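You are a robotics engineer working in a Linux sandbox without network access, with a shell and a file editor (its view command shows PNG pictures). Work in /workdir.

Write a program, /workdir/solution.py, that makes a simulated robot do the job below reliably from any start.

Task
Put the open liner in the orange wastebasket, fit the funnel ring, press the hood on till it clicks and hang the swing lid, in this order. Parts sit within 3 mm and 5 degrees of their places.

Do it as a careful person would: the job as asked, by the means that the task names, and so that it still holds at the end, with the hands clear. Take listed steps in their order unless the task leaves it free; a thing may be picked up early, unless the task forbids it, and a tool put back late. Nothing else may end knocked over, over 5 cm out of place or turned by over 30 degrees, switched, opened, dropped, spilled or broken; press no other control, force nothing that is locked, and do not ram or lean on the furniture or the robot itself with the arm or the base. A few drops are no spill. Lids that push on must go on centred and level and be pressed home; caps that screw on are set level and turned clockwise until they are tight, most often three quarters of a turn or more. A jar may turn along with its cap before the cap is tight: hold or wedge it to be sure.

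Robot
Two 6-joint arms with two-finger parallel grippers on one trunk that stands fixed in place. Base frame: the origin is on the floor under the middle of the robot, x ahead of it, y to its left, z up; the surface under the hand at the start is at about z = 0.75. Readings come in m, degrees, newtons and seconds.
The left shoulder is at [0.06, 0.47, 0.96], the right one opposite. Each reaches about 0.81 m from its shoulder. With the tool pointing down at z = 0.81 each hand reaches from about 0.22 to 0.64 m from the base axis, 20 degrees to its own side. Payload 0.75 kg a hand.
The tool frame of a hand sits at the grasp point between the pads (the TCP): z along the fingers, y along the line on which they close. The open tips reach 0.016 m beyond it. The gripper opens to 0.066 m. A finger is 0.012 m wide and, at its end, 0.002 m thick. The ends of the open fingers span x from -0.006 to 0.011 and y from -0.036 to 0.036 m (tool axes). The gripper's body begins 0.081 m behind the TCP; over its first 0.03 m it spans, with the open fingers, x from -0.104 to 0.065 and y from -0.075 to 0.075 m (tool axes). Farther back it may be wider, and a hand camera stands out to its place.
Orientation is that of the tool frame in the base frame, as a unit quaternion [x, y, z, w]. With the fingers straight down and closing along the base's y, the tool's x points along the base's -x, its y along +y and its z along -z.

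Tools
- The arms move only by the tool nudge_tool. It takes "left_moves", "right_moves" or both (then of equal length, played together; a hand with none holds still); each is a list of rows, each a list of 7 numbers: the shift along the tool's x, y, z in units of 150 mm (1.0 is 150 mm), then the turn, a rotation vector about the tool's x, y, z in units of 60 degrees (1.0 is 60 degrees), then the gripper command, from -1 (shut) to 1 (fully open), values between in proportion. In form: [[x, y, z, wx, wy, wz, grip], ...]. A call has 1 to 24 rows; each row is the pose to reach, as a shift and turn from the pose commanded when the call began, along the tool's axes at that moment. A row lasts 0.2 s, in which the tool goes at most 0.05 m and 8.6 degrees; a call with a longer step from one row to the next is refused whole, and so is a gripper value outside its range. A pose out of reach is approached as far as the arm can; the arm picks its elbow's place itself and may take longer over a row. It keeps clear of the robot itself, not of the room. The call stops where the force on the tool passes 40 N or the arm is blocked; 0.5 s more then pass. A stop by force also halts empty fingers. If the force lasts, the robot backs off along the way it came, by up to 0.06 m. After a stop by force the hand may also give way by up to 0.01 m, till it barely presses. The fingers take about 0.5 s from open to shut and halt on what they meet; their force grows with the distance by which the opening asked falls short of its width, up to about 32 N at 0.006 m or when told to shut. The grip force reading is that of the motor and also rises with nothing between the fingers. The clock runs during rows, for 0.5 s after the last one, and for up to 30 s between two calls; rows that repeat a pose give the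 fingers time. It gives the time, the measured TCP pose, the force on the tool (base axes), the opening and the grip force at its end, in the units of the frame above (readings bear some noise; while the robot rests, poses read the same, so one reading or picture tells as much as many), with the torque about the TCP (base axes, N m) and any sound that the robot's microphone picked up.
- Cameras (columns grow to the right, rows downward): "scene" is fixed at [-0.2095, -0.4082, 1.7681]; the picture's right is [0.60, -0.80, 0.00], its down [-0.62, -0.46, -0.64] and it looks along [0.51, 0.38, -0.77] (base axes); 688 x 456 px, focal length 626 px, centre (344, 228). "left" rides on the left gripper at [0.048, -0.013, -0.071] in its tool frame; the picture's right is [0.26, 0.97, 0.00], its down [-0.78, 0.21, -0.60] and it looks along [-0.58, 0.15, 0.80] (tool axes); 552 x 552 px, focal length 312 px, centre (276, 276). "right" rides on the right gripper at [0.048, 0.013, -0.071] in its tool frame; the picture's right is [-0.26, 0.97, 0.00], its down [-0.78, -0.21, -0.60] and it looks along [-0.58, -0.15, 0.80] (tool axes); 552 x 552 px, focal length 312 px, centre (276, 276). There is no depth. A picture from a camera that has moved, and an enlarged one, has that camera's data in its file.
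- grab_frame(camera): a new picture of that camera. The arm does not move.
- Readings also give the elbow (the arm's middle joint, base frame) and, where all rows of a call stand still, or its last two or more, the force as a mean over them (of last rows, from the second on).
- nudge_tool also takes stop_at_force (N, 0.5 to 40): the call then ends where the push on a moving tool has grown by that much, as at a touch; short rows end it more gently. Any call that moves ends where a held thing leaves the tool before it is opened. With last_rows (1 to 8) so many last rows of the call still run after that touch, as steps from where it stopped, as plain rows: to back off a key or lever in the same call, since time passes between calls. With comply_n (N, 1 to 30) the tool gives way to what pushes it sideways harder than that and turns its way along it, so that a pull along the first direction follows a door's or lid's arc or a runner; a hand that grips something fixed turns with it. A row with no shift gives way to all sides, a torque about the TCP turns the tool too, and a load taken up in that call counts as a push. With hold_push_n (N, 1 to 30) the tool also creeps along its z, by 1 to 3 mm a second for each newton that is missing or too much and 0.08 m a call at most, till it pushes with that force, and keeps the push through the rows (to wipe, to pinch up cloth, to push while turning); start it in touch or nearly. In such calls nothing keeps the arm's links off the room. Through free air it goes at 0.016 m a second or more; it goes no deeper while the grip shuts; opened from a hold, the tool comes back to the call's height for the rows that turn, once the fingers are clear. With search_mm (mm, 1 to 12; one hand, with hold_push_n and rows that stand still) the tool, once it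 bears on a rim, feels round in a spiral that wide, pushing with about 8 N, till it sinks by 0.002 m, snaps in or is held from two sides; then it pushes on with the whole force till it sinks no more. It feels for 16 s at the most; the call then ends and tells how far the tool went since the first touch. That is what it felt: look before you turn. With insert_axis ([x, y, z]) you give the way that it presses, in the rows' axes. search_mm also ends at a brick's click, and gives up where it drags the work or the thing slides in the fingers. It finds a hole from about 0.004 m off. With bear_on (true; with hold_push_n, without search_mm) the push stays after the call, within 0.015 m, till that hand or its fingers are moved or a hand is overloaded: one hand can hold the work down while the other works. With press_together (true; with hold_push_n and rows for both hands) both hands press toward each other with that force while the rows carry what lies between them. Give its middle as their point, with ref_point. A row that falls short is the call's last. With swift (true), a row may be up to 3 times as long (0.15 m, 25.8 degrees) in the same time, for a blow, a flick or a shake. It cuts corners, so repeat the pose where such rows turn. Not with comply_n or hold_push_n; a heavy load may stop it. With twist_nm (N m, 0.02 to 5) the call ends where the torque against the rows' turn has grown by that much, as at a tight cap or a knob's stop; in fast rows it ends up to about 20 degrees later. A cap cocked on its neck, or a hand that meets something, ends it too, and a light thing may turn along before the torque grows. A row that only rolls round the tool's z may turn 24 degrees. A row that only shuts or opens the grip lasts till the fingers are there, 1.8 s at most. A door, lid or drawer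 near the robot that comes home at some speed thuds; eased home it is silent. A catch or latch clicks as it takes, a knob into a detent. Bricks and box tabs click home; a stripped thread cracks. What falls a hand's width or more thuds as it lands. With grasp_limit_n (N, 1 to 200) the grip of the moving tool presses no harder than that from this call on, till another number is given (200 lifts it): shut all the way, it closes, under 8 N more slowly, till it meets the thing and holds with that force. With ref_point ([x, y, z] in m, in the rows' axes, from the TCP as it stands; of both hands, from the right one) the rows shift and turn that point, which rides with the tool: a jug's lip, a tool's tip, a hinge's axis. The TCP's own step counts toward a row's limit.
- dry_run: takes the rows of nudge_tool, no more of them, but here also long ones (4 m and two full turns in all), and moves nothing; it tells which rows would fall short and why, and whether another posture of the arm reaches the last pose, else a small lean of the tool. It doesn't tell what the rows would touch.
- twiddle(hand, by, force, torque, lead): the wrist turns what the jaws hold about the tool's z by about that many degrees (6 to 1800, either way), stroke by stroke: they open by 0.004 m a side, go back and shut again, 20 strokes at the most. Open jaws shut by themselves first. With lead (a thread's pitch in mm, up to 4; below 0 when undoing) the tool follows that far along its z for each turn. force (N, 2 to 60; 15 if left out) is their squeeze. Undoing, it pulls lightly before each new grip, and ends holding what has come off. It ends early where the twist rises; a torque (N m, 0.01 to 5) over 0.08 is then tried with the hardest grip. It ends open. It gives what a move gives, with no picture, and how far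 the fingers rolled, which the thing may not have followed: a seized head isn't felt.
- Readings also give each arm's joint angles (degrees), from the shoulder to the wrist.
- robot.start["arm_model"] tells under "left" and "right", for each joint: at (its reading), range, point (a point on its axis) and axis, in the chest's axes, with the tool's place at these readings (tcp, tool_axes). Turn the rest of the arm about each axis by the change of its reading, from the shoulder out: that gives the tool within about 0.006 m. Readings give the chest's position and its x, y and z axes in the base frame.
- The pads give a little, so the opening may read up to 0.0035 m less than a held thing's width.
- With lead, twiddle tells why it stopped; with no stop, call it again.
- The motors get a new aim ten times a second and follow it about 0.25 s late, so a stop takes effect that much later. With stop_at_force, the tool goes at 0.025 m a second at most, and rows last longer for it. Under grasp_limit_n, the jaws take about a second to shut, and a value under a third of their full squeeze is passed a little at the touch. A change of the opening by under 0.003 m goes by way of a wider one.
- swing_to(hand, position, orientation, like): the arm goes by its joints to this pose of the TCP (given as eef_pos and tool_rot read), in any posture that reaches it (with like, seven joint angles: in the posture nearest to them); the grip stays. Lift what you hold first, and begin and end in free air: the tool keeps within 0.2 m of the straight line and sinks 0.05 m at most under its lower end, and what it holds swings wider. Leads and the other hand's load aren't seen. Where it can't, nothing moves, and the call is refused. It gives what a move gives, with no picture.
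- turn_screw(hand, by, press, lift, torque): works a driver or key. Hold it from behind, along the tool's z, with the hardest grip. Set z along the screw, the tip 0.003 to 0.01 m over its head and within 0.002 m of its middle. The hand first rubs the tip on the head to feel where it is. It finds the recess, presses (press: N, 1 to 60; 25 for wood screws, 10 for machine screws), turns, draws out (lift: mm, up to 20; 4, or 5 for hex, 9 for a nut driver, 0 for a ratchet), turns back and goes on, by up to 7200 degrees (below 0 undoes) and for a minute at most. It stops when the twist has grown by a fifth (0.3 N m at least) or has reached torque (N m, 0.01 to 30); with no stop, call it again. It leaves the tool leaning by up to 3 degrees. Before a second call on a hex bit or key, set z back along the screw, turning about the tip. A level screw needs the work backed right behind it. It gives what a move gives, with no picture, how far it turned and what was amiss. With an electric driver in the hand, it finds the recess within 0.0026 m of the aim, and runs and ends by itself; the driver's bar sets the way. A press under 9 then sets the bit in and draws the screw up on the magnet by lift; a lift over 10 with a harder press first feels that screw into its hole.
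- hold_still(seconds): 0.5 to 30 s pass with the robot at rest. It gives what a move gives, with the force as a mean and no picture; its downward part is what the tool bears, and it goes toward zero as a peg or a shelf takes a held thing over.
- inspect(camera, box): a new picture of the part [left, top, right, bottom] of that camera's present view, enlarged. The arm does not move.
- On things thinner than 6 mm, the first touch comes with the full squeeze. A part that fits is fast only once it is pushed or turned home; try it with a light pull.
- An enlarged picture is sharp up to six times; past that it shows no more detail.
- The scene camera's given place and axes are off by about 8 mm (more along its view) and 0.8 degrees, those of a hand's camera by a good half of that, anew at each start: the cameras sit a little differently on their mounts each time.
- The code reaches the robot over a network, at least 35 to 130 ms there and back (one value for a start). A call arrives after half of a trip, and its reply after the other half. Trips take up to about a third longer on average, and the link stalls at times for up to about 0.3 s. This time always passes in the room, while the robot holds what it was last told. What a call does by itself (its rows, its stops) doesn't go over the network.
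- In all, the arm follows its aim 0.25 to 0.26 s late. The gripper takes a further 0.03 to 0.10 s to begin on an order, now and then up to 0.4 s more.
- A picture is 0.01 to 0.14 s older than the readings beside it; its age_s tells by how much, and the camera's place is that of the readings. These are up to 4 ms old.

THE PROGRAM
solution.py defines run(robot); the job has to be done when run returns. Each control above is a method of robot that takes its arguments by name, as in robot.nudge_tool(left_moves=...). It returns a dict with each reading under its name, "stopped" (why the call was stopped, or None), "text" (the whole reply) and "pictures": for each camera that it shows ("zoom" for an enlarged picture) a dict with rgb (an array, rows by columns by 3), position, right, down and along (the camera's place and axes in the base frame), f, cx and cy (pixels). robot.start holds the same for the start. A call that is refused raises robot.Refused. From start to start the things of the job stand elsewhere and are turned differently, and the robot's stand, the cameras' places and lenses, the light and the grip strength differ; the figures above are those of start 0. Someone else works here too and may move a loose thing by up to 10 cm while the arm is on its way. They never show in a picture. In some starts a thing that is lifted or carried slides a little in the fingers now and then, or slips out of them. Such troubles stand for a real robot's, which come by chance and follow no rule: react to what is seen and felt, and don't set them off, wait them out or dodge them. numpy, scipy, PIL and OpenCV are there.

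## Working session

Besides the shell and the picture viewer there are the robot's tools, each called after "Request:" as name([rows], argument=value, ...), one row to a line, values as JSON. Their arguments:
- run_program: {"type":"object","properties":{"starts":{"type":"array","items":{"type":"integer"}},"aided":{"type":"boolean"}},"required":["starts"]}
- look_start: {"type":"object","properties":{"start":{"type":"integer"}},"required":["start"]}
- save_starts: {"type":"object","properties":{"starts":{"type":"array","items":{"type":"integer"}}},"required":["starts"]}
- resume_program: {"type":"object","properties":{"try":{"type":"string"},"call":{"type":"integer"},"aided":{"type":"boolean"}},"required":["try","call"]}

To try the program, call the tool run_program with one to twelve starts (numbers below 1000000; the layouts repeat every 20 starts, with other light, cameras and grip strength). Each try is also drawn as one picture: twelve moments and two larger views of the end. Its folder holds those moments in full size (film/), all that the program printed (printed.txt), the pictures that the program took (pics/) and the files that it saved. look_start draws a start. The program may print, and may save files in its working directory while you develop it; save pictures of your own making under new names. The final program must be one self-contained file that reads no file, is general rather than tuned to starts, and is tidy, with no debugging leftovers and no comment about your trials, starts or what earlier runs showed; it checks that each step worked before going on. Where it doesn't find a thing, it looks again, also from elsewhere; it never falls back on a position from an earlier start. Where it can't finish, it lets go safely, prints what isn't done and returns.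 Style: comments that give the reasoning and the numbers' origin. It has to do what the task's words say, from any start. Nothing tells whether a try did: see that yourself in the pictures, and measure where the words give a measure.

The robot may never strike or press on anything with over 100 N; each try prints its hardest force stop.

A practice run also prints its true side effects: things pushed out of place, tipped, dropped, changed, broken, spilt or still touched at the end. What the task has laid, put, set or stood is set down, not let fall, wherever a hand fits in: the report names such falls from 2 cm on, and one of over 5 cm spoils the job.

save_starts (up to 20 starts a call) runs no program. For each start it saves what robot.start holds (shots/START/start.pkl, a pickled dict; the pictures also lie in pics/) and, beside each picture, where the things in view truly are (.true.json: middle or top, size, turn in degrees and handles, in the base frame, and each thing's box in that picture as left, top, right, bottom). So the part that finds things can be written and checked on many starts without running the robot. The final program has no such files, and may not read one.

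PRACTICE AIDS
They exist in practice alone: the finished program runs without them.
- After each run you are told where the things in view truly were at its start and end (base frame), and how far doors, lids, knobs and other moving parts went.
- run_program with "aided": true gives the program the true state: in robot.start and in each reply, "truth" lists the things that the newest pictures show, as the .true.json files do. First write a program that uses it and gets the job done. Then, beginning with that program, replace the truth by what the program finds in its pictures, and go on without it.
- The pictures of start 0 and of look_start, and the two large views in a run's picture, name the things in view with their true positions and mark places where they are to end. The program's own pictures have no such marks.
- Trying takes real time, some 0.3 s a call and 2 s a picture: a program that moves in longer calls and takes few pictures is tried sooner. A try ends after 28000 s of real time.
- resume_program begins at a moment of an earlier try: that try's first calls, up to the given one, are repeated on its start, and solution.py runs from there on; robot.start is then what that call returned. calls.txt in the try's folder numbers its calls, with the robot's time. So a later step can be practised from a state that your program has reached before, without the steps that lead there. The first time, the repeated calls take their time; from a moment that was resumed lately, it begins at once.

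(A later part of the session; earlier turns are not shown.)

```bash
cd /workdir; cat src/b_vision.py
```

```text
# ---------------------------------------------------------------- pictures

def sample(image, pixels):
    """Bilinear lookup; pixels has the shape (rows, columns, 2)."""
    return cv2.remap(image, pixels.astype(np.float32), None, cv2.INTER_LINEAR,
                     borderMode=cv2.BORDER_REPLICATE)


def soft_step(value, low, high):
    """-1 up to low, +1 from high on."""
    return np.clip(2 * (value - low) / (high - low) - 1, -1, 1)


class Body:
    """Something whose pose is estimated: a camera, or a part with its shape.

    `doubt` holds the standard deviations of the pose along and about its own axes.
    """

    def __init__(self, frame, doubt, shape=None):
        self.pose, self.doubt, self.shape = frame, np.array(doubt, float), shape


STANDING = (0.05, 0.05, 0.2 * MM, 0.1 * DEG, 0.1 * DEG, 0.5)  # free only on its support
FIXED = (0.01 * MM,) * 3 + (0.01 * DEG,) * 3


class Picture:
    """A picture, its camera, and the grippers (triangles in the camera's frame) that hide things."""

    def __init__(self, data, camera, screens=()):
        self.rgb, self.camera, self.screens = data["rgb"], camera, list(screens)
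        self.focal = data["f"]
        self.centre = np.array([data["cx"], data["cy"]]) - 0.5  # pixel centres are whole numbers
        self.limit = np.array(self.rgb.shape[1::-1])
        # The root evens out the noise and lifts edges in the dark parts.
        root = cv2.GaussianBlur(np.sqrt(self.rgb.astype(np.float32) / 255 + 0.01), (0, 0), 0.9)
        self.slope = [cv2.Sobel(root, cv2.CV_32F, *order) / 8 for order in ((1, 0), (0, 1))]
        self.noise = float(np.median(np.linalg.norm(self.slope[0], axis=2)))
        self.colours = {}

    def pixels(self, points):
        """Points of the camera's frame in the picture."""
        return self.centre + self.focal * points[..., :2] / np.maximum(points[..., 2:], 1 * MM)

    def paint(self, triangles, scale=1.0, corner=(0, 0), size=None):
        """Mask of triangles (camera frame), scaled and cut out from corner on."""
        size = np.ceil(self.limit * scale).astype(int) if size is None else size
        mask = np.zeros(size[::-1], np.uint8)
        corners = (self.pixels(triangles) + 0.5) * scale - 0.5 - corner
        for triangle in np.round(np.clip(corners, -1e5, 1e5) * 8).astype(np.int32):
            cv2.fillConvexPoly(mask, triangle, 1, shift=3)
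        return mask

    def colour(self, name):
        """Map from -1 to 1 of how much a pixel looks like the named colour."""
        if not self.colours:
            rgb = cv2.GaussianBlur(self.rgb.astype(np.float32), (0, 0), 1.2) + 4
            # The light's cast and strength come from the grey table: it fills most of the
            # picture's dull (chroma under 0.3) and not dark pixels.
            light = rgb.mean(2)
            dull = (np.ptp(rgb, axis=2) < 0.3 * rgb.max(2)) & (light > 0.6 * np.percentile(light, 85))
            rgb /= np.median(rgb[dull], 0) if dull.any() else light.mean()
            red, green, blue = rgb.transpose(2, 0, 1)
            light = rgb.mean(2)
            around = cv2.medianBlur(np.uint8(np.clip(light * 120, 0, 255)), 41) / np.float32(120)
            self.colours = {
                "orange": np.minimum(soft_step(np.log(red / green), 0.12, 0.4), soft_step(red, 0.2, 0.4)),
                "black": -soft_step(red, 0.45, 0.8),
                "slate": np.minimum(soft_step(np.log(blue / red), 0.03, 0.2), -soft_step(blue, 1.0, 1.3)),
                "white": np.minimum(soft_step(light / np.maximum(around, 0.85), 1.0, 1.2),
                                    -soft_step(np.abs(np.log(red / blue)), 0.2, 0.4))}
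        return self.colours[name]

    def grain(self, body):
        """The unit in which the body's edges are judged: a pixel, or more if it is close or enlarged."""
        shape = body.shape
        distance = np.linalg.norm(apply(body.pose, (0, 0, 0.8 * shape.size[2])) - self.camera.pose[:3, 3])
        return max(1.0, shape.slack * self.focal / distance / 1.3)

    def edges(self, body, others, reach):
        """Looks for the body's edges within reach pixels of where its pose puts them.

        Returns the edge points that should show (body frame), the edges' normals in the
        picture, the pixels found, their weights (0: none found) and the contour flags.
        """
        shape, view = body.shape, inverse(self.camera.pose) @ body.pose
        index, contour = shape.visible(inverse(view)[:3, 3])
        points = apply(view, shape.points[index])
        pixels = self.pixels(points)
        shown = (points[:, 2] > 0.02) & ((pixels > 3) & (pixels < self.limit - 4)).all(1)
        for screen in self.screens + [apply(inverse(self.camera.pose) @ other.pose, other.shape.triangles)
                                      for other in others if other is not body]:
            shown[shown] = ~behind(screen, np.zeros(3), points[shown])
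        index, contour, pixels = index[shown], contour[shown], pixels[shown]
        if not len(index):
            return np.zeros((0, 3)), pixels, pixels, np.zeros(0), contour
        along = unit(self.pixels(apply(view, shape.points[index] + 0.1 * MM * shape.along[index])) - pixels)
        normal = along[:, ::-1] * (-1, 1)
        steps = np.arange(-reach, reach + 0.25, 0.5)
        line = pixels[:, None] + normal[:, None] * steps[:, None]
        # Three parallel lines are averaged, against the grain.
        slope = np.stack([sum(sample(s, line + k * along[:, None]) for k in (-2, 0, 2)) / 3
                          for s in self.slope], -1)
        strength, stray = (np.linalg.norm(dot(slope, way[:, None, None]), axis=2) for way in (normal, along))
        middle = strength[:, 1:-1]
        peak = ((middle > strength[:, :-2]) & (middle >= strength[:, 2:])
                & (middle > 2.5 * stray[:, 1:-1]) & (middle > 0.002 + 1.5 * self.noise))
        # An edge counts fully from a slope of 0.03 a pixel on; among those the nearest wins.
        merit = peak * np.minimum(middle / 0.03, 1) * np.exp(-2 * (steps[1:-1] / reach) ** 2)
        best, rows = merit.argmax(1) + 1, np.arange(len(index))
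        a, b, c = (strength[rows, best + k] for k in (-1, 0, 1))
        distance = steps[best] + np.clip(0.25 * (a - c) / np.minimum(a - 2 * b + c, -1e-9), -0.5, 0.5)
        weight = (merit.max(1) > 0) * np.minimum(b / 0.03, 1)
        return shape.points[index], normal, pixels + normal * distance[:, None], weight, contour

    def support(self, body, others=()):
        """Share of the body's contour that an edge confirms, and how many points show."""
        points, normal, found, weight, contour = self.edges(body, others, 3 * self.grain(body))
        miss = dot(self.pixels(apply(inverse(self.camera.pose) @ body.pose, points)) - found, normal)
        hits = (weight > 0) & (np.abs(miss) < 1.3 * self.grain(body))
        return (hits[contour].mean() if contour.any() else 0.0), int(contour.sum())


def fit(pictures, parts, reaches=(12, 9, 6, 4, 3, 2.5)):
    """Moves cameras and parts, each as its doubt allows, till the parts' edges meet the pictures'.

    Gauss-Newton on the distances across the edges, with Cauchy weights against clutter.
    Each entry of reaches is one new search for the edges, that many grains wide.
    """
    bodies = list({id(b): b for b in [p.camera for p in pictures] + list(parts)}.values())
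    slot = {id(body): slice(6 * k, 6 * k + 6) for k, body in enumerate(bodies)}
    priors = [body.pose for body in bodies]
    stiffness = np.concatenate([body.doubt for body in bodies]) ** -2.0
    for reach in reaches:
        matches = [(picture, part, picture.grain(part), picture.edges(part, parts, reach * picture.grain(part)))
                   for picture in pictures for part in parts]
        for _ in range(3):
            hessian = np.diag(stiffness)
            gradient = stiffness * np.concatenate([offset(a, b.pose) for a, b in zip(priors, bodies)])
            for picture, part, grain, (points, normal, found, weight, contour) in matches:
                view = inverse(picture.camera.pose) @ part.pose
                seen = apply(view, points)
                miss = dot(picture.pixels(seen) - found, normal)
                pull = np.c_[normal, -dot(normal, seen[:, :2]) / seen[:, 2]] * picture.focal / seen[:, 2:]
                own = pull @ view[:3, :3]
                jacobian = np.zeros((len(points), len(gradient)))
                jacobian[:, slot[id(picture.camera)]] = -np.c_[pull, np.cross(seen, pull)]
                jacobian[:, slot[id(part)]] = np.c_[own, np.cross(points, own)]
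                # Neighbouring points err alike, so each counts as a reading good to 2 grains only.
                trust = weight * np.where(contour, 1, 0.5) / (1 + (4 * miss / reach / grain) ** 2) / (2 * grain) ** 2
                hessian += jacobian.T @ (jacobian * trust[:, None])
                gradient += jacobian.T @ (miss * trust)
            step = -np.linalg.solve(hessian, gradient)
            for body in bodies:
                body.pose = moved(body.pose, step[slot[id(body)]])


def guesses(picture, shape, rests, region, count=4):
    """The poses on the table at which the shape's colour and outline suit the picture best.

    A mask of the shape, ringed by a band that should have another colour, is slid over
    the colour map at a third of the size. Perspective changes the mask, so it is drawn
    anew for each 7 cm cell of the region ((x0, x1), (y0, y1)) and each 15 degrees.
    """
    scale, margin, cell = 1 / 3, 150, 0.07
    colour = cv2.resize(picture.colour(shape.colour), None, fx=scale, fy=scale, interpolation=cv2.INTER_AREA)
    for screen in picture.screens:
        colour[picture.paint(screen, scale, size=np.array(colour.shape[::-1])) > 0] = 0
    colour = np.pad(colour, margin)
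    to_camera, found = inverse(picture.camera.pose), []
    axes = [np.linspace(low + cell / 2, high - cell / 2, max(1, round((high - low) / cell)))
            for low, high in region]
    for (x, y), rest in itertools.product(itertools.product(*axes), rests):
        top = apply(shift(x, y, TABLE) @ rest, shape.painted.reshape(-1, 3))
        middle = apply(to_camera, np.array([x, y, top[:, 2].mean()]))
        spot = picture.pixels(middle)
        if middle[2] < 0.1 or (spot < 0).any() or (spot > picture.limit).any():
            continue
        slide = int(0.7 * cell * picture.focal * scale / middle[2]) + 1
        for yaw in np.arange(0, 180 if rest[2, 2] ** 2 > 0.99 else 360, 15) * DEG:
            view = to_camera @ shift(x, y, TABLE) @ spin(z=yaw) @ rest
            pixels = picture.pixels(apply(view, shape.triangles.reshape(-1, 3))) * scale
            corner = np.floor(pixels.min(0)).astype(int) - 5
            size = np.ceil(pixels.max(0)).astype(int) + 5 - corner
            low, high = corner + margin - slide, corner + margin + size + slide
            if (low < 0).any() or (high > colour.shape[::-1]).any():
                continue
            window = colour[low[1]:high[1], low[0]:high[0]]
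            if (window > 0).mean() < 0.03:
                break
            mask = picture.paint(apply(view, shape.painted), scale, corner, size)
            band = cv2.dilate(mask, np.ones((7, 7), np.uint8)) - mask
            score = cv2.matchTemplate(window, np.float32(mask / mask.sum() - band / band.sum()), cv2.TM_CCORR)
            _, best, _, at = cv2.minMaxLoc(score)
            ray = picture.camera.pose[:3, :3] @ np.r_[
                (spot + (np.array(at) - slide) / scale - picture.centre) / picture.focal, 1]
            eye = picture.camera.pose[:3, 3]
            place = eye + ray * (top[:, 2].mean() - eye[2]) / min(ray[2], -0.05)
            found.append((best / 2, shift(place[0], place[1], TABLE) @ spin(z=yaw) @ rest))
    chosen = []
    for score, frame in sorted(found, key=lambda entry: -entry[0]):
        if score > 0.2 and len(chosen) < count and all(
                np.linalg.norm(frame[:3, 3] - other[:3, 3]) > 0.03 or abs(frame[:3, 0] @ other[:3, 0]) < 0.85
                or frame[:3, 2] @ other[:3, 2] < 0.85 for other in chosen):
            chosen.append(frame)
    return chosen


def colour_match(picture, part, others=()):
    """How well the part's colour fills its painted faces and ends at their border (up to 1)."""
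    to_camera = inverse(picture.camera.pose)
    mask = picture.paint(apply(to_camera @ part.pose, part.shape.painted))
    band = cv2.dilate(mask, np.ones((13, 13), np.uint8)) - mask
    for screen in picture.screens + [apply(to_camera @ o.pose, o.shape.triangles) for o in others]:
        free = 1 - picture.paint(screen)
        mask, band = mask * free, band * free
    if not mask.any() or not band.any():
        return 0.0
    colour = picture.colour(part.shape.colour)
    return float(colour[mask > 0].mean() - colour[band > 0].mean()) / 2


def recognise(picture, shape, region, expected=(), rests=(np.eye(4),), least=150):
    """The best fit of a shape that lies on the table within the region, or None.

    At least `least` points of its contour must show. The picture's camera is left at the
    pose that goes with the fit.
    """
    camera, best = picture.camera.pose, (0, None, picture.camera.pose)
    for guess in [*expected, *guesses(picture, shape, rests, region)]:
        picture.camera.pose, part = camera, Body(guess, STANDING, shape)
        fit([picture], [part])
        (support, count), colour = picture.support(part), colour_match(picture, part)
        if support > 0.68 and colour > 0.35 and count >= least and support + colour > best[0]:
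            best = (support + colour, part, picture.camera.pose)
    picture.camera.pose = best[2]
    return best[1]


def camera_mount(hand, data):
    """Pose in the tool frame of a hand's camera, corrected by where its open fingers show.

    The camera sits some mm off its given place; the fingers are the reference that counts.
    data is a picture with fully open fingers; the nominal place is from the robot's description.
    """
    side = 1 if hand == "left" else -1
    nominal = from_axes((side * 0.2566, 0.9665, 0), (-0.7756, side * 0.206, -0.5968),
                        (-0.5768, side * 0.1529, 0.8025), (0.048, -side * 0.0125, -0.0715))
    picture = Picture(data, None)
    light = cv2.GaussianBlur(np.sqrt(picture.rgb.max(2).astype(np.float32) / 255), (0, 0), 1)
    points, along = [], []
    for finger, ((a, b), count) in itertools.product((1, -1), zip(FINGER_EDGES, (24, 8, 24))):
        points += list((np.linspace(a, b, count) + (0, 0.033, 0)) * (1, finger, 1))
        along += [(b - a) * (finger, 1, finger) / 100] * count
    points, along = np.array(points), np.array(along)

    def project(error, points=points):
        return picture.pixels(apply(inverse(shift(*error[:3]) @ nominal @ spin(*error[3:])), points))

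    error = np.zeros(6)
    outward = unit(project(error, points + along) - project(error))[:, ::-1] * (-1, 1)
    grid = np.array(list(itertools.product(range(-12, 13), range(-10, 11), range(-12, 13, 2)))) * MM
    pixels = project(error, points - grid[:, None])
    contrast = sample(light, pixels + 3 * outward) - sample(light, pixels - 3 * outward)
    error[:3] = grid[np.clip(contrast, -0.15, 0.15).mean(1).argmax()]
    stiffness = np.array((10 * MM,) * 3 + (0.7 * DEG,) * 3) ** -2.0
    for reach in (5, 3, 3):
        steps = np.arange(-reach, reach + 0.1, 0.25)
        line = project(error)[:, None] + outward[:, None] * steps[:, None]
        rise = sample(light, line + 0.75 * outward[:, None]) - sample(light, line - 0.75 * outward[:, None])
        miss = steps[rise.argmax(1)]
        trust = (rise.max(1) > 0.04) / (1 + (3 * miss / reach) ** 2)
        jacobian = np.array([dot(project(error + 1e-5 * e) - project(error), outward) / 1e-5 for e in np.eye(6)])
        error += np.linalg.solve(jacobian * trust @ jacobian.T + np.diag(stiffness),
                                 jacobian @ (trust * miss) - stiffness * error)
    confirmed = (rise.max(1) > 0.04) & (np.abs(miss) < 1.1)
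    return shift(*error[:3]) @ nominal @ spin(*error[3:]), confirmed.reshape(2, -1).mean(1).min()
```

```bash
cd /workdir; cat src/c_arm.py src/d_rig.py
```

```text
# ---------------------------------------------------------------- arms

class Linkage:
    """Kinematics of one arm, sized from robot.start["arm_model"].

    The six angles turn about z, y, y, z, y, z of an arm that points straight up at zero.
    """

    def __init__(self, start, hand):
        model = start["arm_model"][hand]
        chest = from_axes(*start["chest axes"], start["chest position"])
        joints = [0, 1, 3, 4, 5, 6]  # the model's third joint is a dummy without travel
        _, shoulder, elbow, _, wrist, _ = np.array(model["point"])[joints]
        self.base = chest @ shift(*shoulder)
        self.upper, self.fore, self.palm = np.linalg.norm(
            np.diff([shoulder, elbow, wrist, model["tcp"]], axis=0), axis=1)
        # The upper arm is cranked forward; the left arm counts its three rolls the other way.
        self.crank = np.arccos(unit(elbow - shoulder)[2]) - model["at"][1] * DEG
        mirror = np.sign(model["axis"][0][2])
        self.limits = np.sort(np.array(model["range"])[joints].T * (mirror, 1, 1, mirror, 1, mirror), 0) * DEG

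    def frames(self, angles):
        """Frames after each of the six joints; the last one is the tool's."""
        a = angles
        steps = (spin(z=a[0]), spin(y=a[1]),
                 pose(self.upper * np.array([np.sin(self.crank), 0, np.cos(self.crank)]), (0, a[2], 0)),
                 spin(z=a[3]), pose((0, 0, self.fore), (0, a[4], 0)), pose((0, 0, self.palm), (0, 0, a[5])))
        return list(itertools.accumulate(steps, np.matmul, initial=self.base))[1:]

    def tool(self, angles):
        return self.frames(angles)[-1]

    def angles(self, tool):
        """Joint angles with the elbow up and the wrist bent down, or None out of reach."""
        tool = inverse(self.base) @ tool
        x, y, z = tool[:3, 3] - self.palm * tool[:3, 2]
        bend = (x * x + y * y + z * z - self.upper ** 2 - self.fore ** 2) / (2 * self.upper * self.fore)
        if abs(bend) > 1.01:
            return None
        bend = np.arccos(np.clip(bend, -1, 1))
        waist = np.arctan2(y, x)
        lean = np.arctan2(np.hypot(x, y), z) - np.arctan2(self.fore * np.sin(bend), self.upper + self.fore * np.cos(bend))
        wrist = (spin(y=-lean - bend) @ spin(z=-waist) @ tool)[:3, :3]
        return np.array([waist, lean - self.crank, bend + self.crank, np.arctan2(wrist[1, 2], wrist[0, 2]),
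                         np.arccos(np.clip(wrist[2, 2], -1, 1)), np.arctan2(wrist[2, 1], -wrist[2, 0])])

    def solve(self, tool):
        """As angles, but None also near a joint's limit or with the arm all but stretched."""
        angles = self.angles(tool)
        if angles is None or angles[2] < self.crank + 12 * DEG or angles[4] < 15 * DEG:
            return None
        return angles if ((angles > self.limits[0] + 7 * DEG) & (angles < self.limits[1] - 7 * DEG)).all() else None


class Trouble(Exception):
    """A step did not work out; the text says how."""


# The joints stick and slip. One that has slid for a while rests behind its command by LAG
# (measured), repeatably to about 0.5 mm at the tool. RUN_UP is the travel that this takes.
LAG = np.array([0.35, 0.55, 0.45, 0.1, 0.1, 0.3]) * DEG
RUN_UP = np.array([1.0, 1.8, 1.5, 1.0, 1.0, 1.1]) * DEG
SAG = np.array([0, 0.3, 0, 0, 0, 0]) * DEG
FULL_OPENING = 0.066
DOWN = spin(y=np.pi)  # fingers down, closing along y
PARKING = (0.24, 0.45, 1.14)  # high, and ahead of the shoulder (left hand; mirrored for the right)


class Hand:
    """One arm. All poses here are true ones: the readings are corrected by `error`."""

    def __init__(self, rig, name):
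        self.rig, self.name = rig, name
        self.side = 1 if name == "left" else -1
        self.linkage = Linkage(rig.reading, name)
        self.error = np.zeros(6)  # true minus read joint angles, learnt from the pictures
        self.aim = self.read()  # joint angles last commanded
        self.opening = FULL_OPENING  # opening last commanded
        self.mount, self.mount_quality = camera_mount(name, rig.reading["pictures"][name])

    def read(self):
        reading = self.rig.reading
        turn = Rotation.from_quat(reading[self.name + "_tool_rot"]).as_rotvec()
        return self.linkage.angles(pose(reading[self.name + "_eef_pos"], turn))

    def tool(self):
        return self.linkage.tool(self.read() + self.error)

    def width(self):
        return self.rig.reading[self.name + "_gripper_width"]

    def looking(self, eye, target, up):
        """Tool pose that puts the camera at eye, with the target 18 degrees above the picture's
        middle, where the fingers do not hide it."""
        along = unit(np.subtract(target, eye))
        right = unit(np.cross(along, up))
        return from_axes(right, np.cross(along, right), along, eye) @ spin(x=-18 * DEG) @ inverse(self.mount)

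    def angles_for(self, tool):
        angles = self.linkage.angles(tool)
        if angles is None:
            raise Trouble(f"a pose is out of the {self.name} hand's reach")
        return angles - self.error

    def play(self, rows, **options):
        """Sends joint angles as rows of tool poses. Returns why the robot stopped, or None."""
        units = np.repeat([0.15, 60 * DEG], 3)
        for k in range(0, len(rows), 24):
            origin = self.linkage.tool(self.aim)
            moves = [[*map(float, offset(origin, self.linkage.tool(row)) / units),
                      2 * float(self.opening) / FULL_OPENING - 1] for row in rows[k:k + 24]]
            self.rig.reading = self.rig.robot.nudge_tool(**{self.name + "_moves": moves}, **options)
            self.aim = np.array(rows[k:k + 24][-1])
            # After a stop, or a row that fell short, the robot's command is where the tool is.
            short = np.abs(self.aim - self.read()).max() > 6 * DEG
            if self.rig.reading["stopped"] or short:
                self.aim = self.read()
                return self.rig.reading["stopped"] or "fell short"
        return None

    def move(self, waypoints, pace=1.0):
        """Moves through joint waypoints, at pace times 0.15 m and 35 degrees a second."""
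        corners = np.array([self.aim, *waypoints])
        path = np.concatenate([corners[:1]] + [np.linspace(a, b, 9)[1:] for a, b in zip(corners, corners[1:])])
        tools = [self.linkage.tool(angles) for angles in path]
        steps = np.array([offset(a, b) for a, b in zip(tools, tools[1:])]).reshape(-1, 2, 3)
        clock = np.r_[0, np.cumsum((np.linalg.norm(steps, axis=2) / (0.03, 7 * DEG)).max(1) / pace + 1e-6)]
        ticks = np.linspace(0, clock[-1], int(clock[-1]) + 2)[1:]
        stopped = self.play(np.array([np.interp(ticks, clock, joint) for joint in path.T]).T)
        if stopped:
            raise Trouble(f"the {self.name} arm was stopped: {stopped}")

    def go(self, tool, pace=1.0):
        self.move([self.angles_for(tool)], pace)

    def glide(self, tool, pace=0.5):
        """As go, but in a straight line."""
        start = self.tool()
        self.move([self.angles_for(moved(start, offset(start, tool) * share))
                   for share in (0.25, 0.5, 0.75, 1)], pace)

    def drawn_back(self, tool):
        """The waypoint above and behind a pose by which the hand comes and goes, if it is in reach."""
        ways = [self.linkage.solve(shift(z=up) @ tool @ shift(z=-0.05)) for up in (0.07, 0.04, 0.01)]
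        return [angles - self.error for angles in ways if angles is not None][:1]

    def park(self):
        parking = self.angles_for(shift(*np.multiply(PARKING, (1, self.side, 1))) @ DOWN)
        if np.abs(parking - self.aim)[:5].max() > 3 * DEG:
            low = self.tool()[2, 3] < 1.08
            self.move(self.drawn_back(self.tool()) * int(low) + [np.r_[parking[:5], self.aim[5]]])

    def visit(self, tool):
        """Goes to a pose by way of the parking place, where the wide hand has room to roll."""
        self.park()
        goal = self.angles_for(tool)
        self.move([np.r_[self.aim[:5], goal[5]]], 1.2)
        self.move(self.drawn_back(tool) + [goal])

    def grip(self, opening, **options):
        self.opening = opening
        self.play([self.aim] * 4, **options)

    def approach(self, tool, way):
        """Plans a landing from the direction `way`: the run-up and the expected lag."""
        run_up = self.angles_for(shift(*way) @ tool) - self.angles_for(tool)
        signs = np.where(run_up < 0, -1, 1)
        return signs * np.maximum(np.abs(run_up), RUN_UP), -signs * LAG - SAG

    def land(self, tool, approach, tolerance, tries):
        """Runs up to the pose, again with the lag corrected till it is within tolerance.

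        Height counts half, because a lowering follows. The lag is learnt in place.
        """
        run_up, lag = approach
        goal = self.angles_for(tool)
        for attempt in range(tries):
            if np.abs(self.aim - goal).max() > 2 * np.abs(run_up).max():
                self.move([goal + lag + run_up], 0.6)
            start, top = self.aim, goal + lag + run_up
            rows = [(start + top) / 2, top] + [goal + lag + run_up * s for s in (1, 0.8, 0.6, 0.4, 0.2, 0, 0)]
            stopped = self.play(rows)
            if stopped:
                raise Trouble(f"the {self.name} arm was stopped: {stopped}")
            lag += np.clip(goal - self.read(), -DEG, DEG) * (1 if attempt == 0 else 0.5)
            if np.linalg.norm((self.tool() - tool)[:3, 3] * (1, 1, 0.5)) < tolerance:
                break


# ---------------------------------------------------------------- seeing with the hands

WORK_AREA = ((0.14, 0.7), (-0.77, 0.63))
# Camera places and the points looked at (left hand; mirrored for the right) for searching the
# table: high, and on the robot's side of the clutter at the back.
LOOKOUTS = [((0.25, 0.42, 1.24), (0.38, 0.4, 0.76)), ((0.25, 0.22, 1.24), (0.4, 0.16, 0.78)),
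            ((0.32, 0.1, 1.2), (0.44, -0.02, 0.83)), ((0.38, 0.3, 1.24), (0.5, 0.25, 0.78)),
            ((0.18, 0.3, 1.2), (0.26, 0.2, 0.78)), ((0.36, 0.55, 1.22), (0.45, 0.58, 0.76))]
UNCALIBRATED = (0.01,) * 3 + (3 * DEG,) * 3
CALIBRATED = (4 * MM,) * 3 + (1.2 * DEG,) * 3


class Rig:
    """The robot, its hands and what is known about the parts' places."""

    def __init__(self, robot):
        self.robot, self.reading = robot, robot.start
        self.hands = [Hand(self, name) for name in HANDS]
        self.left, self.right = self.hands
        self.spots = []  # x, y and yaw of each place where a part has stood
        self.spot_of = {}  # part's name -> index of its present spot
        self.sightings = []  # (hand, read joint angles, index of the spot, part in the tool frame)

    def other(self, hand):
        return self.right if hand is self.left else self.left

    def place(self, shape):
        x, y, yaw = self.spots[self.spot_of[shape.name]]
        return shift(x, y, TABLE) @ spin(z=yaw)

    def rest(self, seconds=0.5):
        self.reading = self.robot.hold_still(seconds=seconds)

    def picture(self, hand, around=None, radius=0.125):
        """A new picture of the hand's camera, enlarged to a ball around a point if one is given."""
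        camera = hand.tool() @ hand.mount
        if around is None:
            data = self.robot.grab_frame(camera=hand.name)["pictures"][hand.name]
            if hand.mount_quality < 0.9 and hand.width() > FULL_OPENING - 0.6 * MM:
                hand.mount, hand.mount_quality = max(
                    (hand.mount, hand.mount_quality), camera_mount(hand.name, data), key=lambda m: m[1])
                camera = hand.tool() @ hand.mount
        else:
            lens = self.robot.start["pictures"][hand.name]
            size = len(lens["rgb"])
            x, y, z = apply(inverse(camera), around)
            half = int(np.clip(1.1 * lens["f"] * radius / z, 70, size / 2))
            u, v = np.clip(np.array([x, y]) * lens["f"] / z + size / 2, half, size - half).astype(int).tolist()
            data = self.robot.inspect(camera=hand.name, box=[u - half, v - half, u + half, v + half])["pictures"]["zoom"]
        known = sum(sighting[0] is hand for sighting in self.sightings) > 2
        return Picture(data, Body(camera, CALIBRATED if known else UNCALIBRATED),
                       [apply(inverse(camera) @ h.tool(), gripper_surface(h.width())) for h in self.hands])

    def calibrate(self):
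        """Fits the joints' errors and the spots to the sightings so far.

        Constant joint offsets explain the readings' error to about 1 mm and 0.3 degrees.
        """
        spread = np.tile([0.4, 0.8, 0.8, 2.5, 2.5, 2.5], 2) * DEG

        def misfit(values):
            errors, spots = values[:12].reshape(2, 6), values[12:].reshape(-1, 3)
            return np.concatenate([values[:12] / spread] + [
                offset(shift(*spots[number, :2], TABLE) @ spin(z=spots[number, 2]),
                       hand.linkage.tool(angles + errors[self.hands.index(hand)]) @ seen)
                / np.repeat([1.5 * MM, 0.6 * DEG], 3) for hand, angles, number, seen in self.sightings])

        values = np.concatenate([hand.error for hand in self.hands] + self.spots)
        for _ in range(2):
            miss = misfit(values)
            weight = (1 + (miss / 2) ** 2) ** -0.25
            jacobian = np.array([misfit(values + 1e-6 * e) - miss for e in np.eye(len(values))]).T / 1e-6
            values = values - np.linalg.lstsq(jacobian * weight[:, None], miss * weight, rcond=1e-9)[0]
        self.left.error, self.right.error = values[:12].reshape(2, 6)
        self.spots = list(values[12:].reshape(-1, 3))

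    def record(self, hand, picture, part):
        """Learns from a part that stands upright on the table; returns its pose as this hand sees it."""
        name, seen = part.shape.name, part.pose
        if name in self.spot_of:
            seen = same_way(seen, self.place(part.shape))
            step = offset(self.place(part.shape), seen)
        if (name not in self.spot_of or np.hypot(*step[:2]) > 3 * picture.camera.doubt[0]
                or abs(step[5]) > 3 * picture.camera.doubt[5]):
            self.spot_of[name] = len(self.spots)
            self.spots.append(np.r_[seen[:2, 3], heading(seen)])
        in_tool = hand.mount @ inverse(picture.camera.pose) @ seen
        self.sightings.append((hand, hand.read(), self.spot_of[name], in_tool))
        self.calibrate()
        picture.camera.pose = hand.tool() @ hand.mount
        print("  seen", hand.name, name, self.spot_of[name], fmt(offset(self.place(part.shape), hand.tool() @ in_tool)))  #D
        return hand.tool() @ in_tool

    def search(self, hand, shapes, looks=1):
        """Looks from one lookout after the other, at least `looks`, till all shapes are found.

        Returns those that were not.
        """
        missing = list(shapes)
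        self.other(hand).park()
        hand.park()
        for number, lookout in enumerate(LOOKOUTS):
            if not missing and number >= looks:
                break
            hand.opening = FULL_OPENING
            hand.go(hand.looking(*np.multiply(lookout, (1, hand.side, 1)), up=(-1, 0, 0)))
            picture = self.picture(hand)
            for shape in shapes:
                part = recognise(picture, shape, WORK_AREA)
                if part:
                    self.record(hand, picture, part)
                    missing = [other for other in missing if other is not shape]
        hand.park()
        return missing

    def relocate(self, hand, shape, slack=0.035):
        """Finds a part again near its last place, in a new picture. Returns its pose or None."""
        picture, last = self.picture(hand), self.place(shape)
        part = recognise(picture, shape, [(c - slack, c + slack) for c in last[:2, 3]], [last], least=80)
        return self.record(hand, picture, part) if part else None
```

```bash
cd /workdir; cat src/e_plan.py
```

```text
# ---------------------------------------------------------------- choosing grips and views

TIP = shift(3 * MM, 0, 16 * MM)  # middle of the fingers' end in the tool frame
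# Points on the gripper's hull: the body as the robot's description gives it, camera and wrist.
HULL = np.array([(x, y, z) for x in (-0.104, -0.02, 0.065) for y in (-0.075, 0, 0.075) for z in (-0.081, -0.111)]
                + [(x, y, -0.036) for x in (-0.023, 0.021) for y in (-0.05, 0.05)]
                + [(0.06, 0, -0.06), (0, 0, -0.16), (0, 0, -0.21)])
# Heights of the parts' feet in the finished basket: its floor is 4 mm thick, the ring's 2.5 mm
# flange lies on the 150 mm rim, the hood's plate on the flange, and the pins in the notches.
SEAT = {LINER: 4 * MM, RING: 127.5 * MM, HOOD: 137 * MM, LID: 156.8 * MM}
# Heights of the feet on the way: 3 cm over what is to be crossed, and 3 cm more for the liner,
# which hangs askew. The lid's eaves pass the hood's gables at 1.5 cm.
TRAVEL = {LINER: 0.96, RING: 0.93, HOOD: 0.93, LID: 0.96}

# A pinch: where the fingers' end goes (mm, part frame), the heading along which they close,
# the thickness between them (mm), and a cost for being less firm than the part's best.
Pinch = collections.namedtuple("Pinch", "point closing thickness cost")
PINCHES = {LINER: [Pinch((0, 46.5, 114), 90, 1.5, 0), Pinch((59, 0, 114), 0, 1.5, 1.5)],
           RING: [Pinch((x, 55, 17), 90, 11, abs(x) / 30) for x in (-30, 0, 30)]
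           + [Pinch((67.5, y, 17), 0, 11, abs(y) / 25) for y in (-25, 0, 25)],
           HOOD: [Pinch((61.7, 0, 30), 0, 4.9, 0), Pinch((0, 58, 11.5), 90, 17, 3)],
           LID: [Pinch((0, 0, 32.5), 90, 5.4, 0), Pinch((0, 0, 33), 0, 43.2, 1.5)]}
# A plan: `grip` is the tool in the part's frame, `turn` the part's turn from source to goal.
Plan = collections.namedtuple("Plan", "hand shape pinch grip source goal turn cost")


def grips(shape):
    """Pinches, their tool poses in the part's frame and their leans, which keep the pads flat."""
    for pinch, half, flip, lean in itertools.product(
            PINCHES[shape], (0, np.pi), (0, np.pi), np.arange(-56, 57, 8) * DEG):
        yield pinch, (spin(z=half) @ shift(*np.multiply(pinch.point, MM)) @ spin(z=(pinch.closing - 90) * DEG + flip)
                      @ DOWN @ spin(y=lean) @ inverse(TIP)), abs(lean)


def clearance(points, shape, frame):
    """Least distance of points from the box round a part."""
    local = apply(inverse(frame), points) - (0, 0, shape.size[2] / 2)
    return np.linalg.norm(np.maximum(np.abs(local) - shape.size * (1, 1, 0.5), 0), axis=1).min()


def raised(frame, height):
    """The pose with its origin at this height."""
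    return shift(z=height - frame[2, 3]) @ frame


def carry_path(start, end, turn, height):
    """Poses of a part on its way from over start to over end. It turns late, away from the clutter."""
    start, end = raised(start, height), raised(end, height)
    return [shift(*(start[:3, 3] + (end - start)[:3, 3] * share)) @ spin(z=turn * share ** 1.5)
            @ shift(*-start[:3, 3]) @ start for share in np.linspace(0, 1, 13)]


def solve_path(hand, tools):
    """Joint angles along tool poses, or None if the arm cannot follow them without a jump."""
    path = []
    for tool in tools:
        path.append(hand.linkage.solve(tool))
        if path[-1] is None or np.abs(path[-1] - path[-2:][0]).max() > 60 * DEG:
            return None


def plan_transfer(hands, shape, source, target, obstacles):
    """Chooses hand, grip and turn for taking a part from source to target; None if there is no way."""
    options, height = [], TRAVEL[shape]
    for hand, (pinch, grip, lean) in itertools.product(hands, grips(shape)):
        pick = source @ grip
        ends = [hand.linkage.solve(tool) for tool in (pick, raised(source, height) @ grip)]
        if any(angles is None for angles in ends):
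            continue
        hull = apply(pick, HULL)
        tips = apply(pick @ TIP, [(0, side * (pinch.thickness / 2 + 20) * MM, 0) for side in (-1, 1)])
        room = min([hull[:, 2].min() - TABLE] + [clearance(np.r_[hull, tips], *other) for other in obstacles])
        # The clutter is behind the parts, so the hand should not jut out beyond its part.
        jut = hull[:, 0].max() - apply(source, shape.points)[:, 0].max()
        for half in (0, np.pi):
            goal = target @ spin(z=half)
            over = hand.linkage.solve(raised(goal, height) @ grip)
            if over is None or room < 8 * MM:
                continue
            stretch = min(angles[2] for angles in ends + [over])
            turn = (heading(goal) - heading(source) + np.pi) % (2 * np.pi) - np.pi
            cost = (pinch.cost + (lean / (20 * DEG)) ** 2 + max(0, 50 * DEG - stretch) / (8 * DEG)
                    + max(0, jut + 0.01) / 0.012 + max(0, 0.03 - room) / 0.007)
            options += [Plan(hand, shape, pinch, grip, source, goal, way, cost + abs(way) / (150 * DEG))
                        for way in (turn, turn - np.copysign(2 * np.pi, turn))]
    for plan in sorted(options, key=lambda plan: plan.cost):
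        path = [source] + carry_path(source, plan.goal, plan.turn, height) + [plan.goal]
        if solve_path(plan.hand, [frame @ plan.grip for frame in path]) is not None:
            return plan
    return None


def arm_points(hand, angles):
    """Points on the gripper's hull and along the forearm."""
    frames = hand.linkage.frames(angles)
    return np.concatenate([apply(frames[5], HULL), apply(frames[5], [(0, -0.036, 0.016), (0, 0.036, 0.016)]),
                           np.linspace(frames[2][:3, 3], frames[4][:3, 3], 6)])


def plan_view(hand, bodies, target, distances, elevations, busy, screens, other_eye):
    """The tool pose from which the hand's camera shows most of the bodies' contours.

    The hand keeps clear of the busy points; screens are triangles that hide things. A view at
    right angles to that from other_eye is preferred, since each camera judges depth poorly.
    """
    options = []
    for azimuth, elevation, distance, up in itertools.product(range(0, 360, 15), elevations, distances, (1, -1)):
        eye = (shift(*target) @ spin(z=azimuth * DEG) @ spin(y=-elevation * DEG) @ shift(x=distance))[:3, 3]
        tool = hand.looking(eye, target, (0, 0, up))
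        angles = hand.linkage.solve(tool)
        if angles is None or abs(angles[3]) > 100 * DEG:
            continue
        points = arm_points(hand, angles)
        room = np.linalg.norm(points[:, None] - busy, axis=2).min()
        # Behind the basket stand tall things; in front of it nothing is higher than 0.97 m.
        if points[:, 2].min() < 0.99 or points[:, 0].max() > target[0] + 0.02 or room < 0.075:
            continue
        hiding = np.concatenate([*screens, apply(tool, gripper_surface(FULL_OPENING))])
        shares = []
        for body in bodies:
            index, contour = body.shape.visible(apply(inverse(body.pose), eye))
            rim = apply(body.pose, body.shape.points[index[contour]][::4])
            seen = apply(inverse(tool @ hand.mount), rim)
            others = [apply(other.pose, other.shape.triangles) for other in bodies if other is not body]
            inside = (np.abs(seen[:, :2]) < 0.8 * seen[:, 2:]).all(1)
            shares.append((inside & ~behind(np.concatenate([hiding, *others]), eye, rim)).mean())
        square = np.linalg.norm(np.cross(unit(eye - target), unit(other_eye - target)))
        options.append((np.mean(np.log(np.add(shares, 0.05))) + 0.5 * square - 1.5 * distance
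                        + 5 * min(room, 0.11) - 0.1 * abs(angles[3]), tool))
    return max(options, key=lambda option: option[0])[1] if options else None
```

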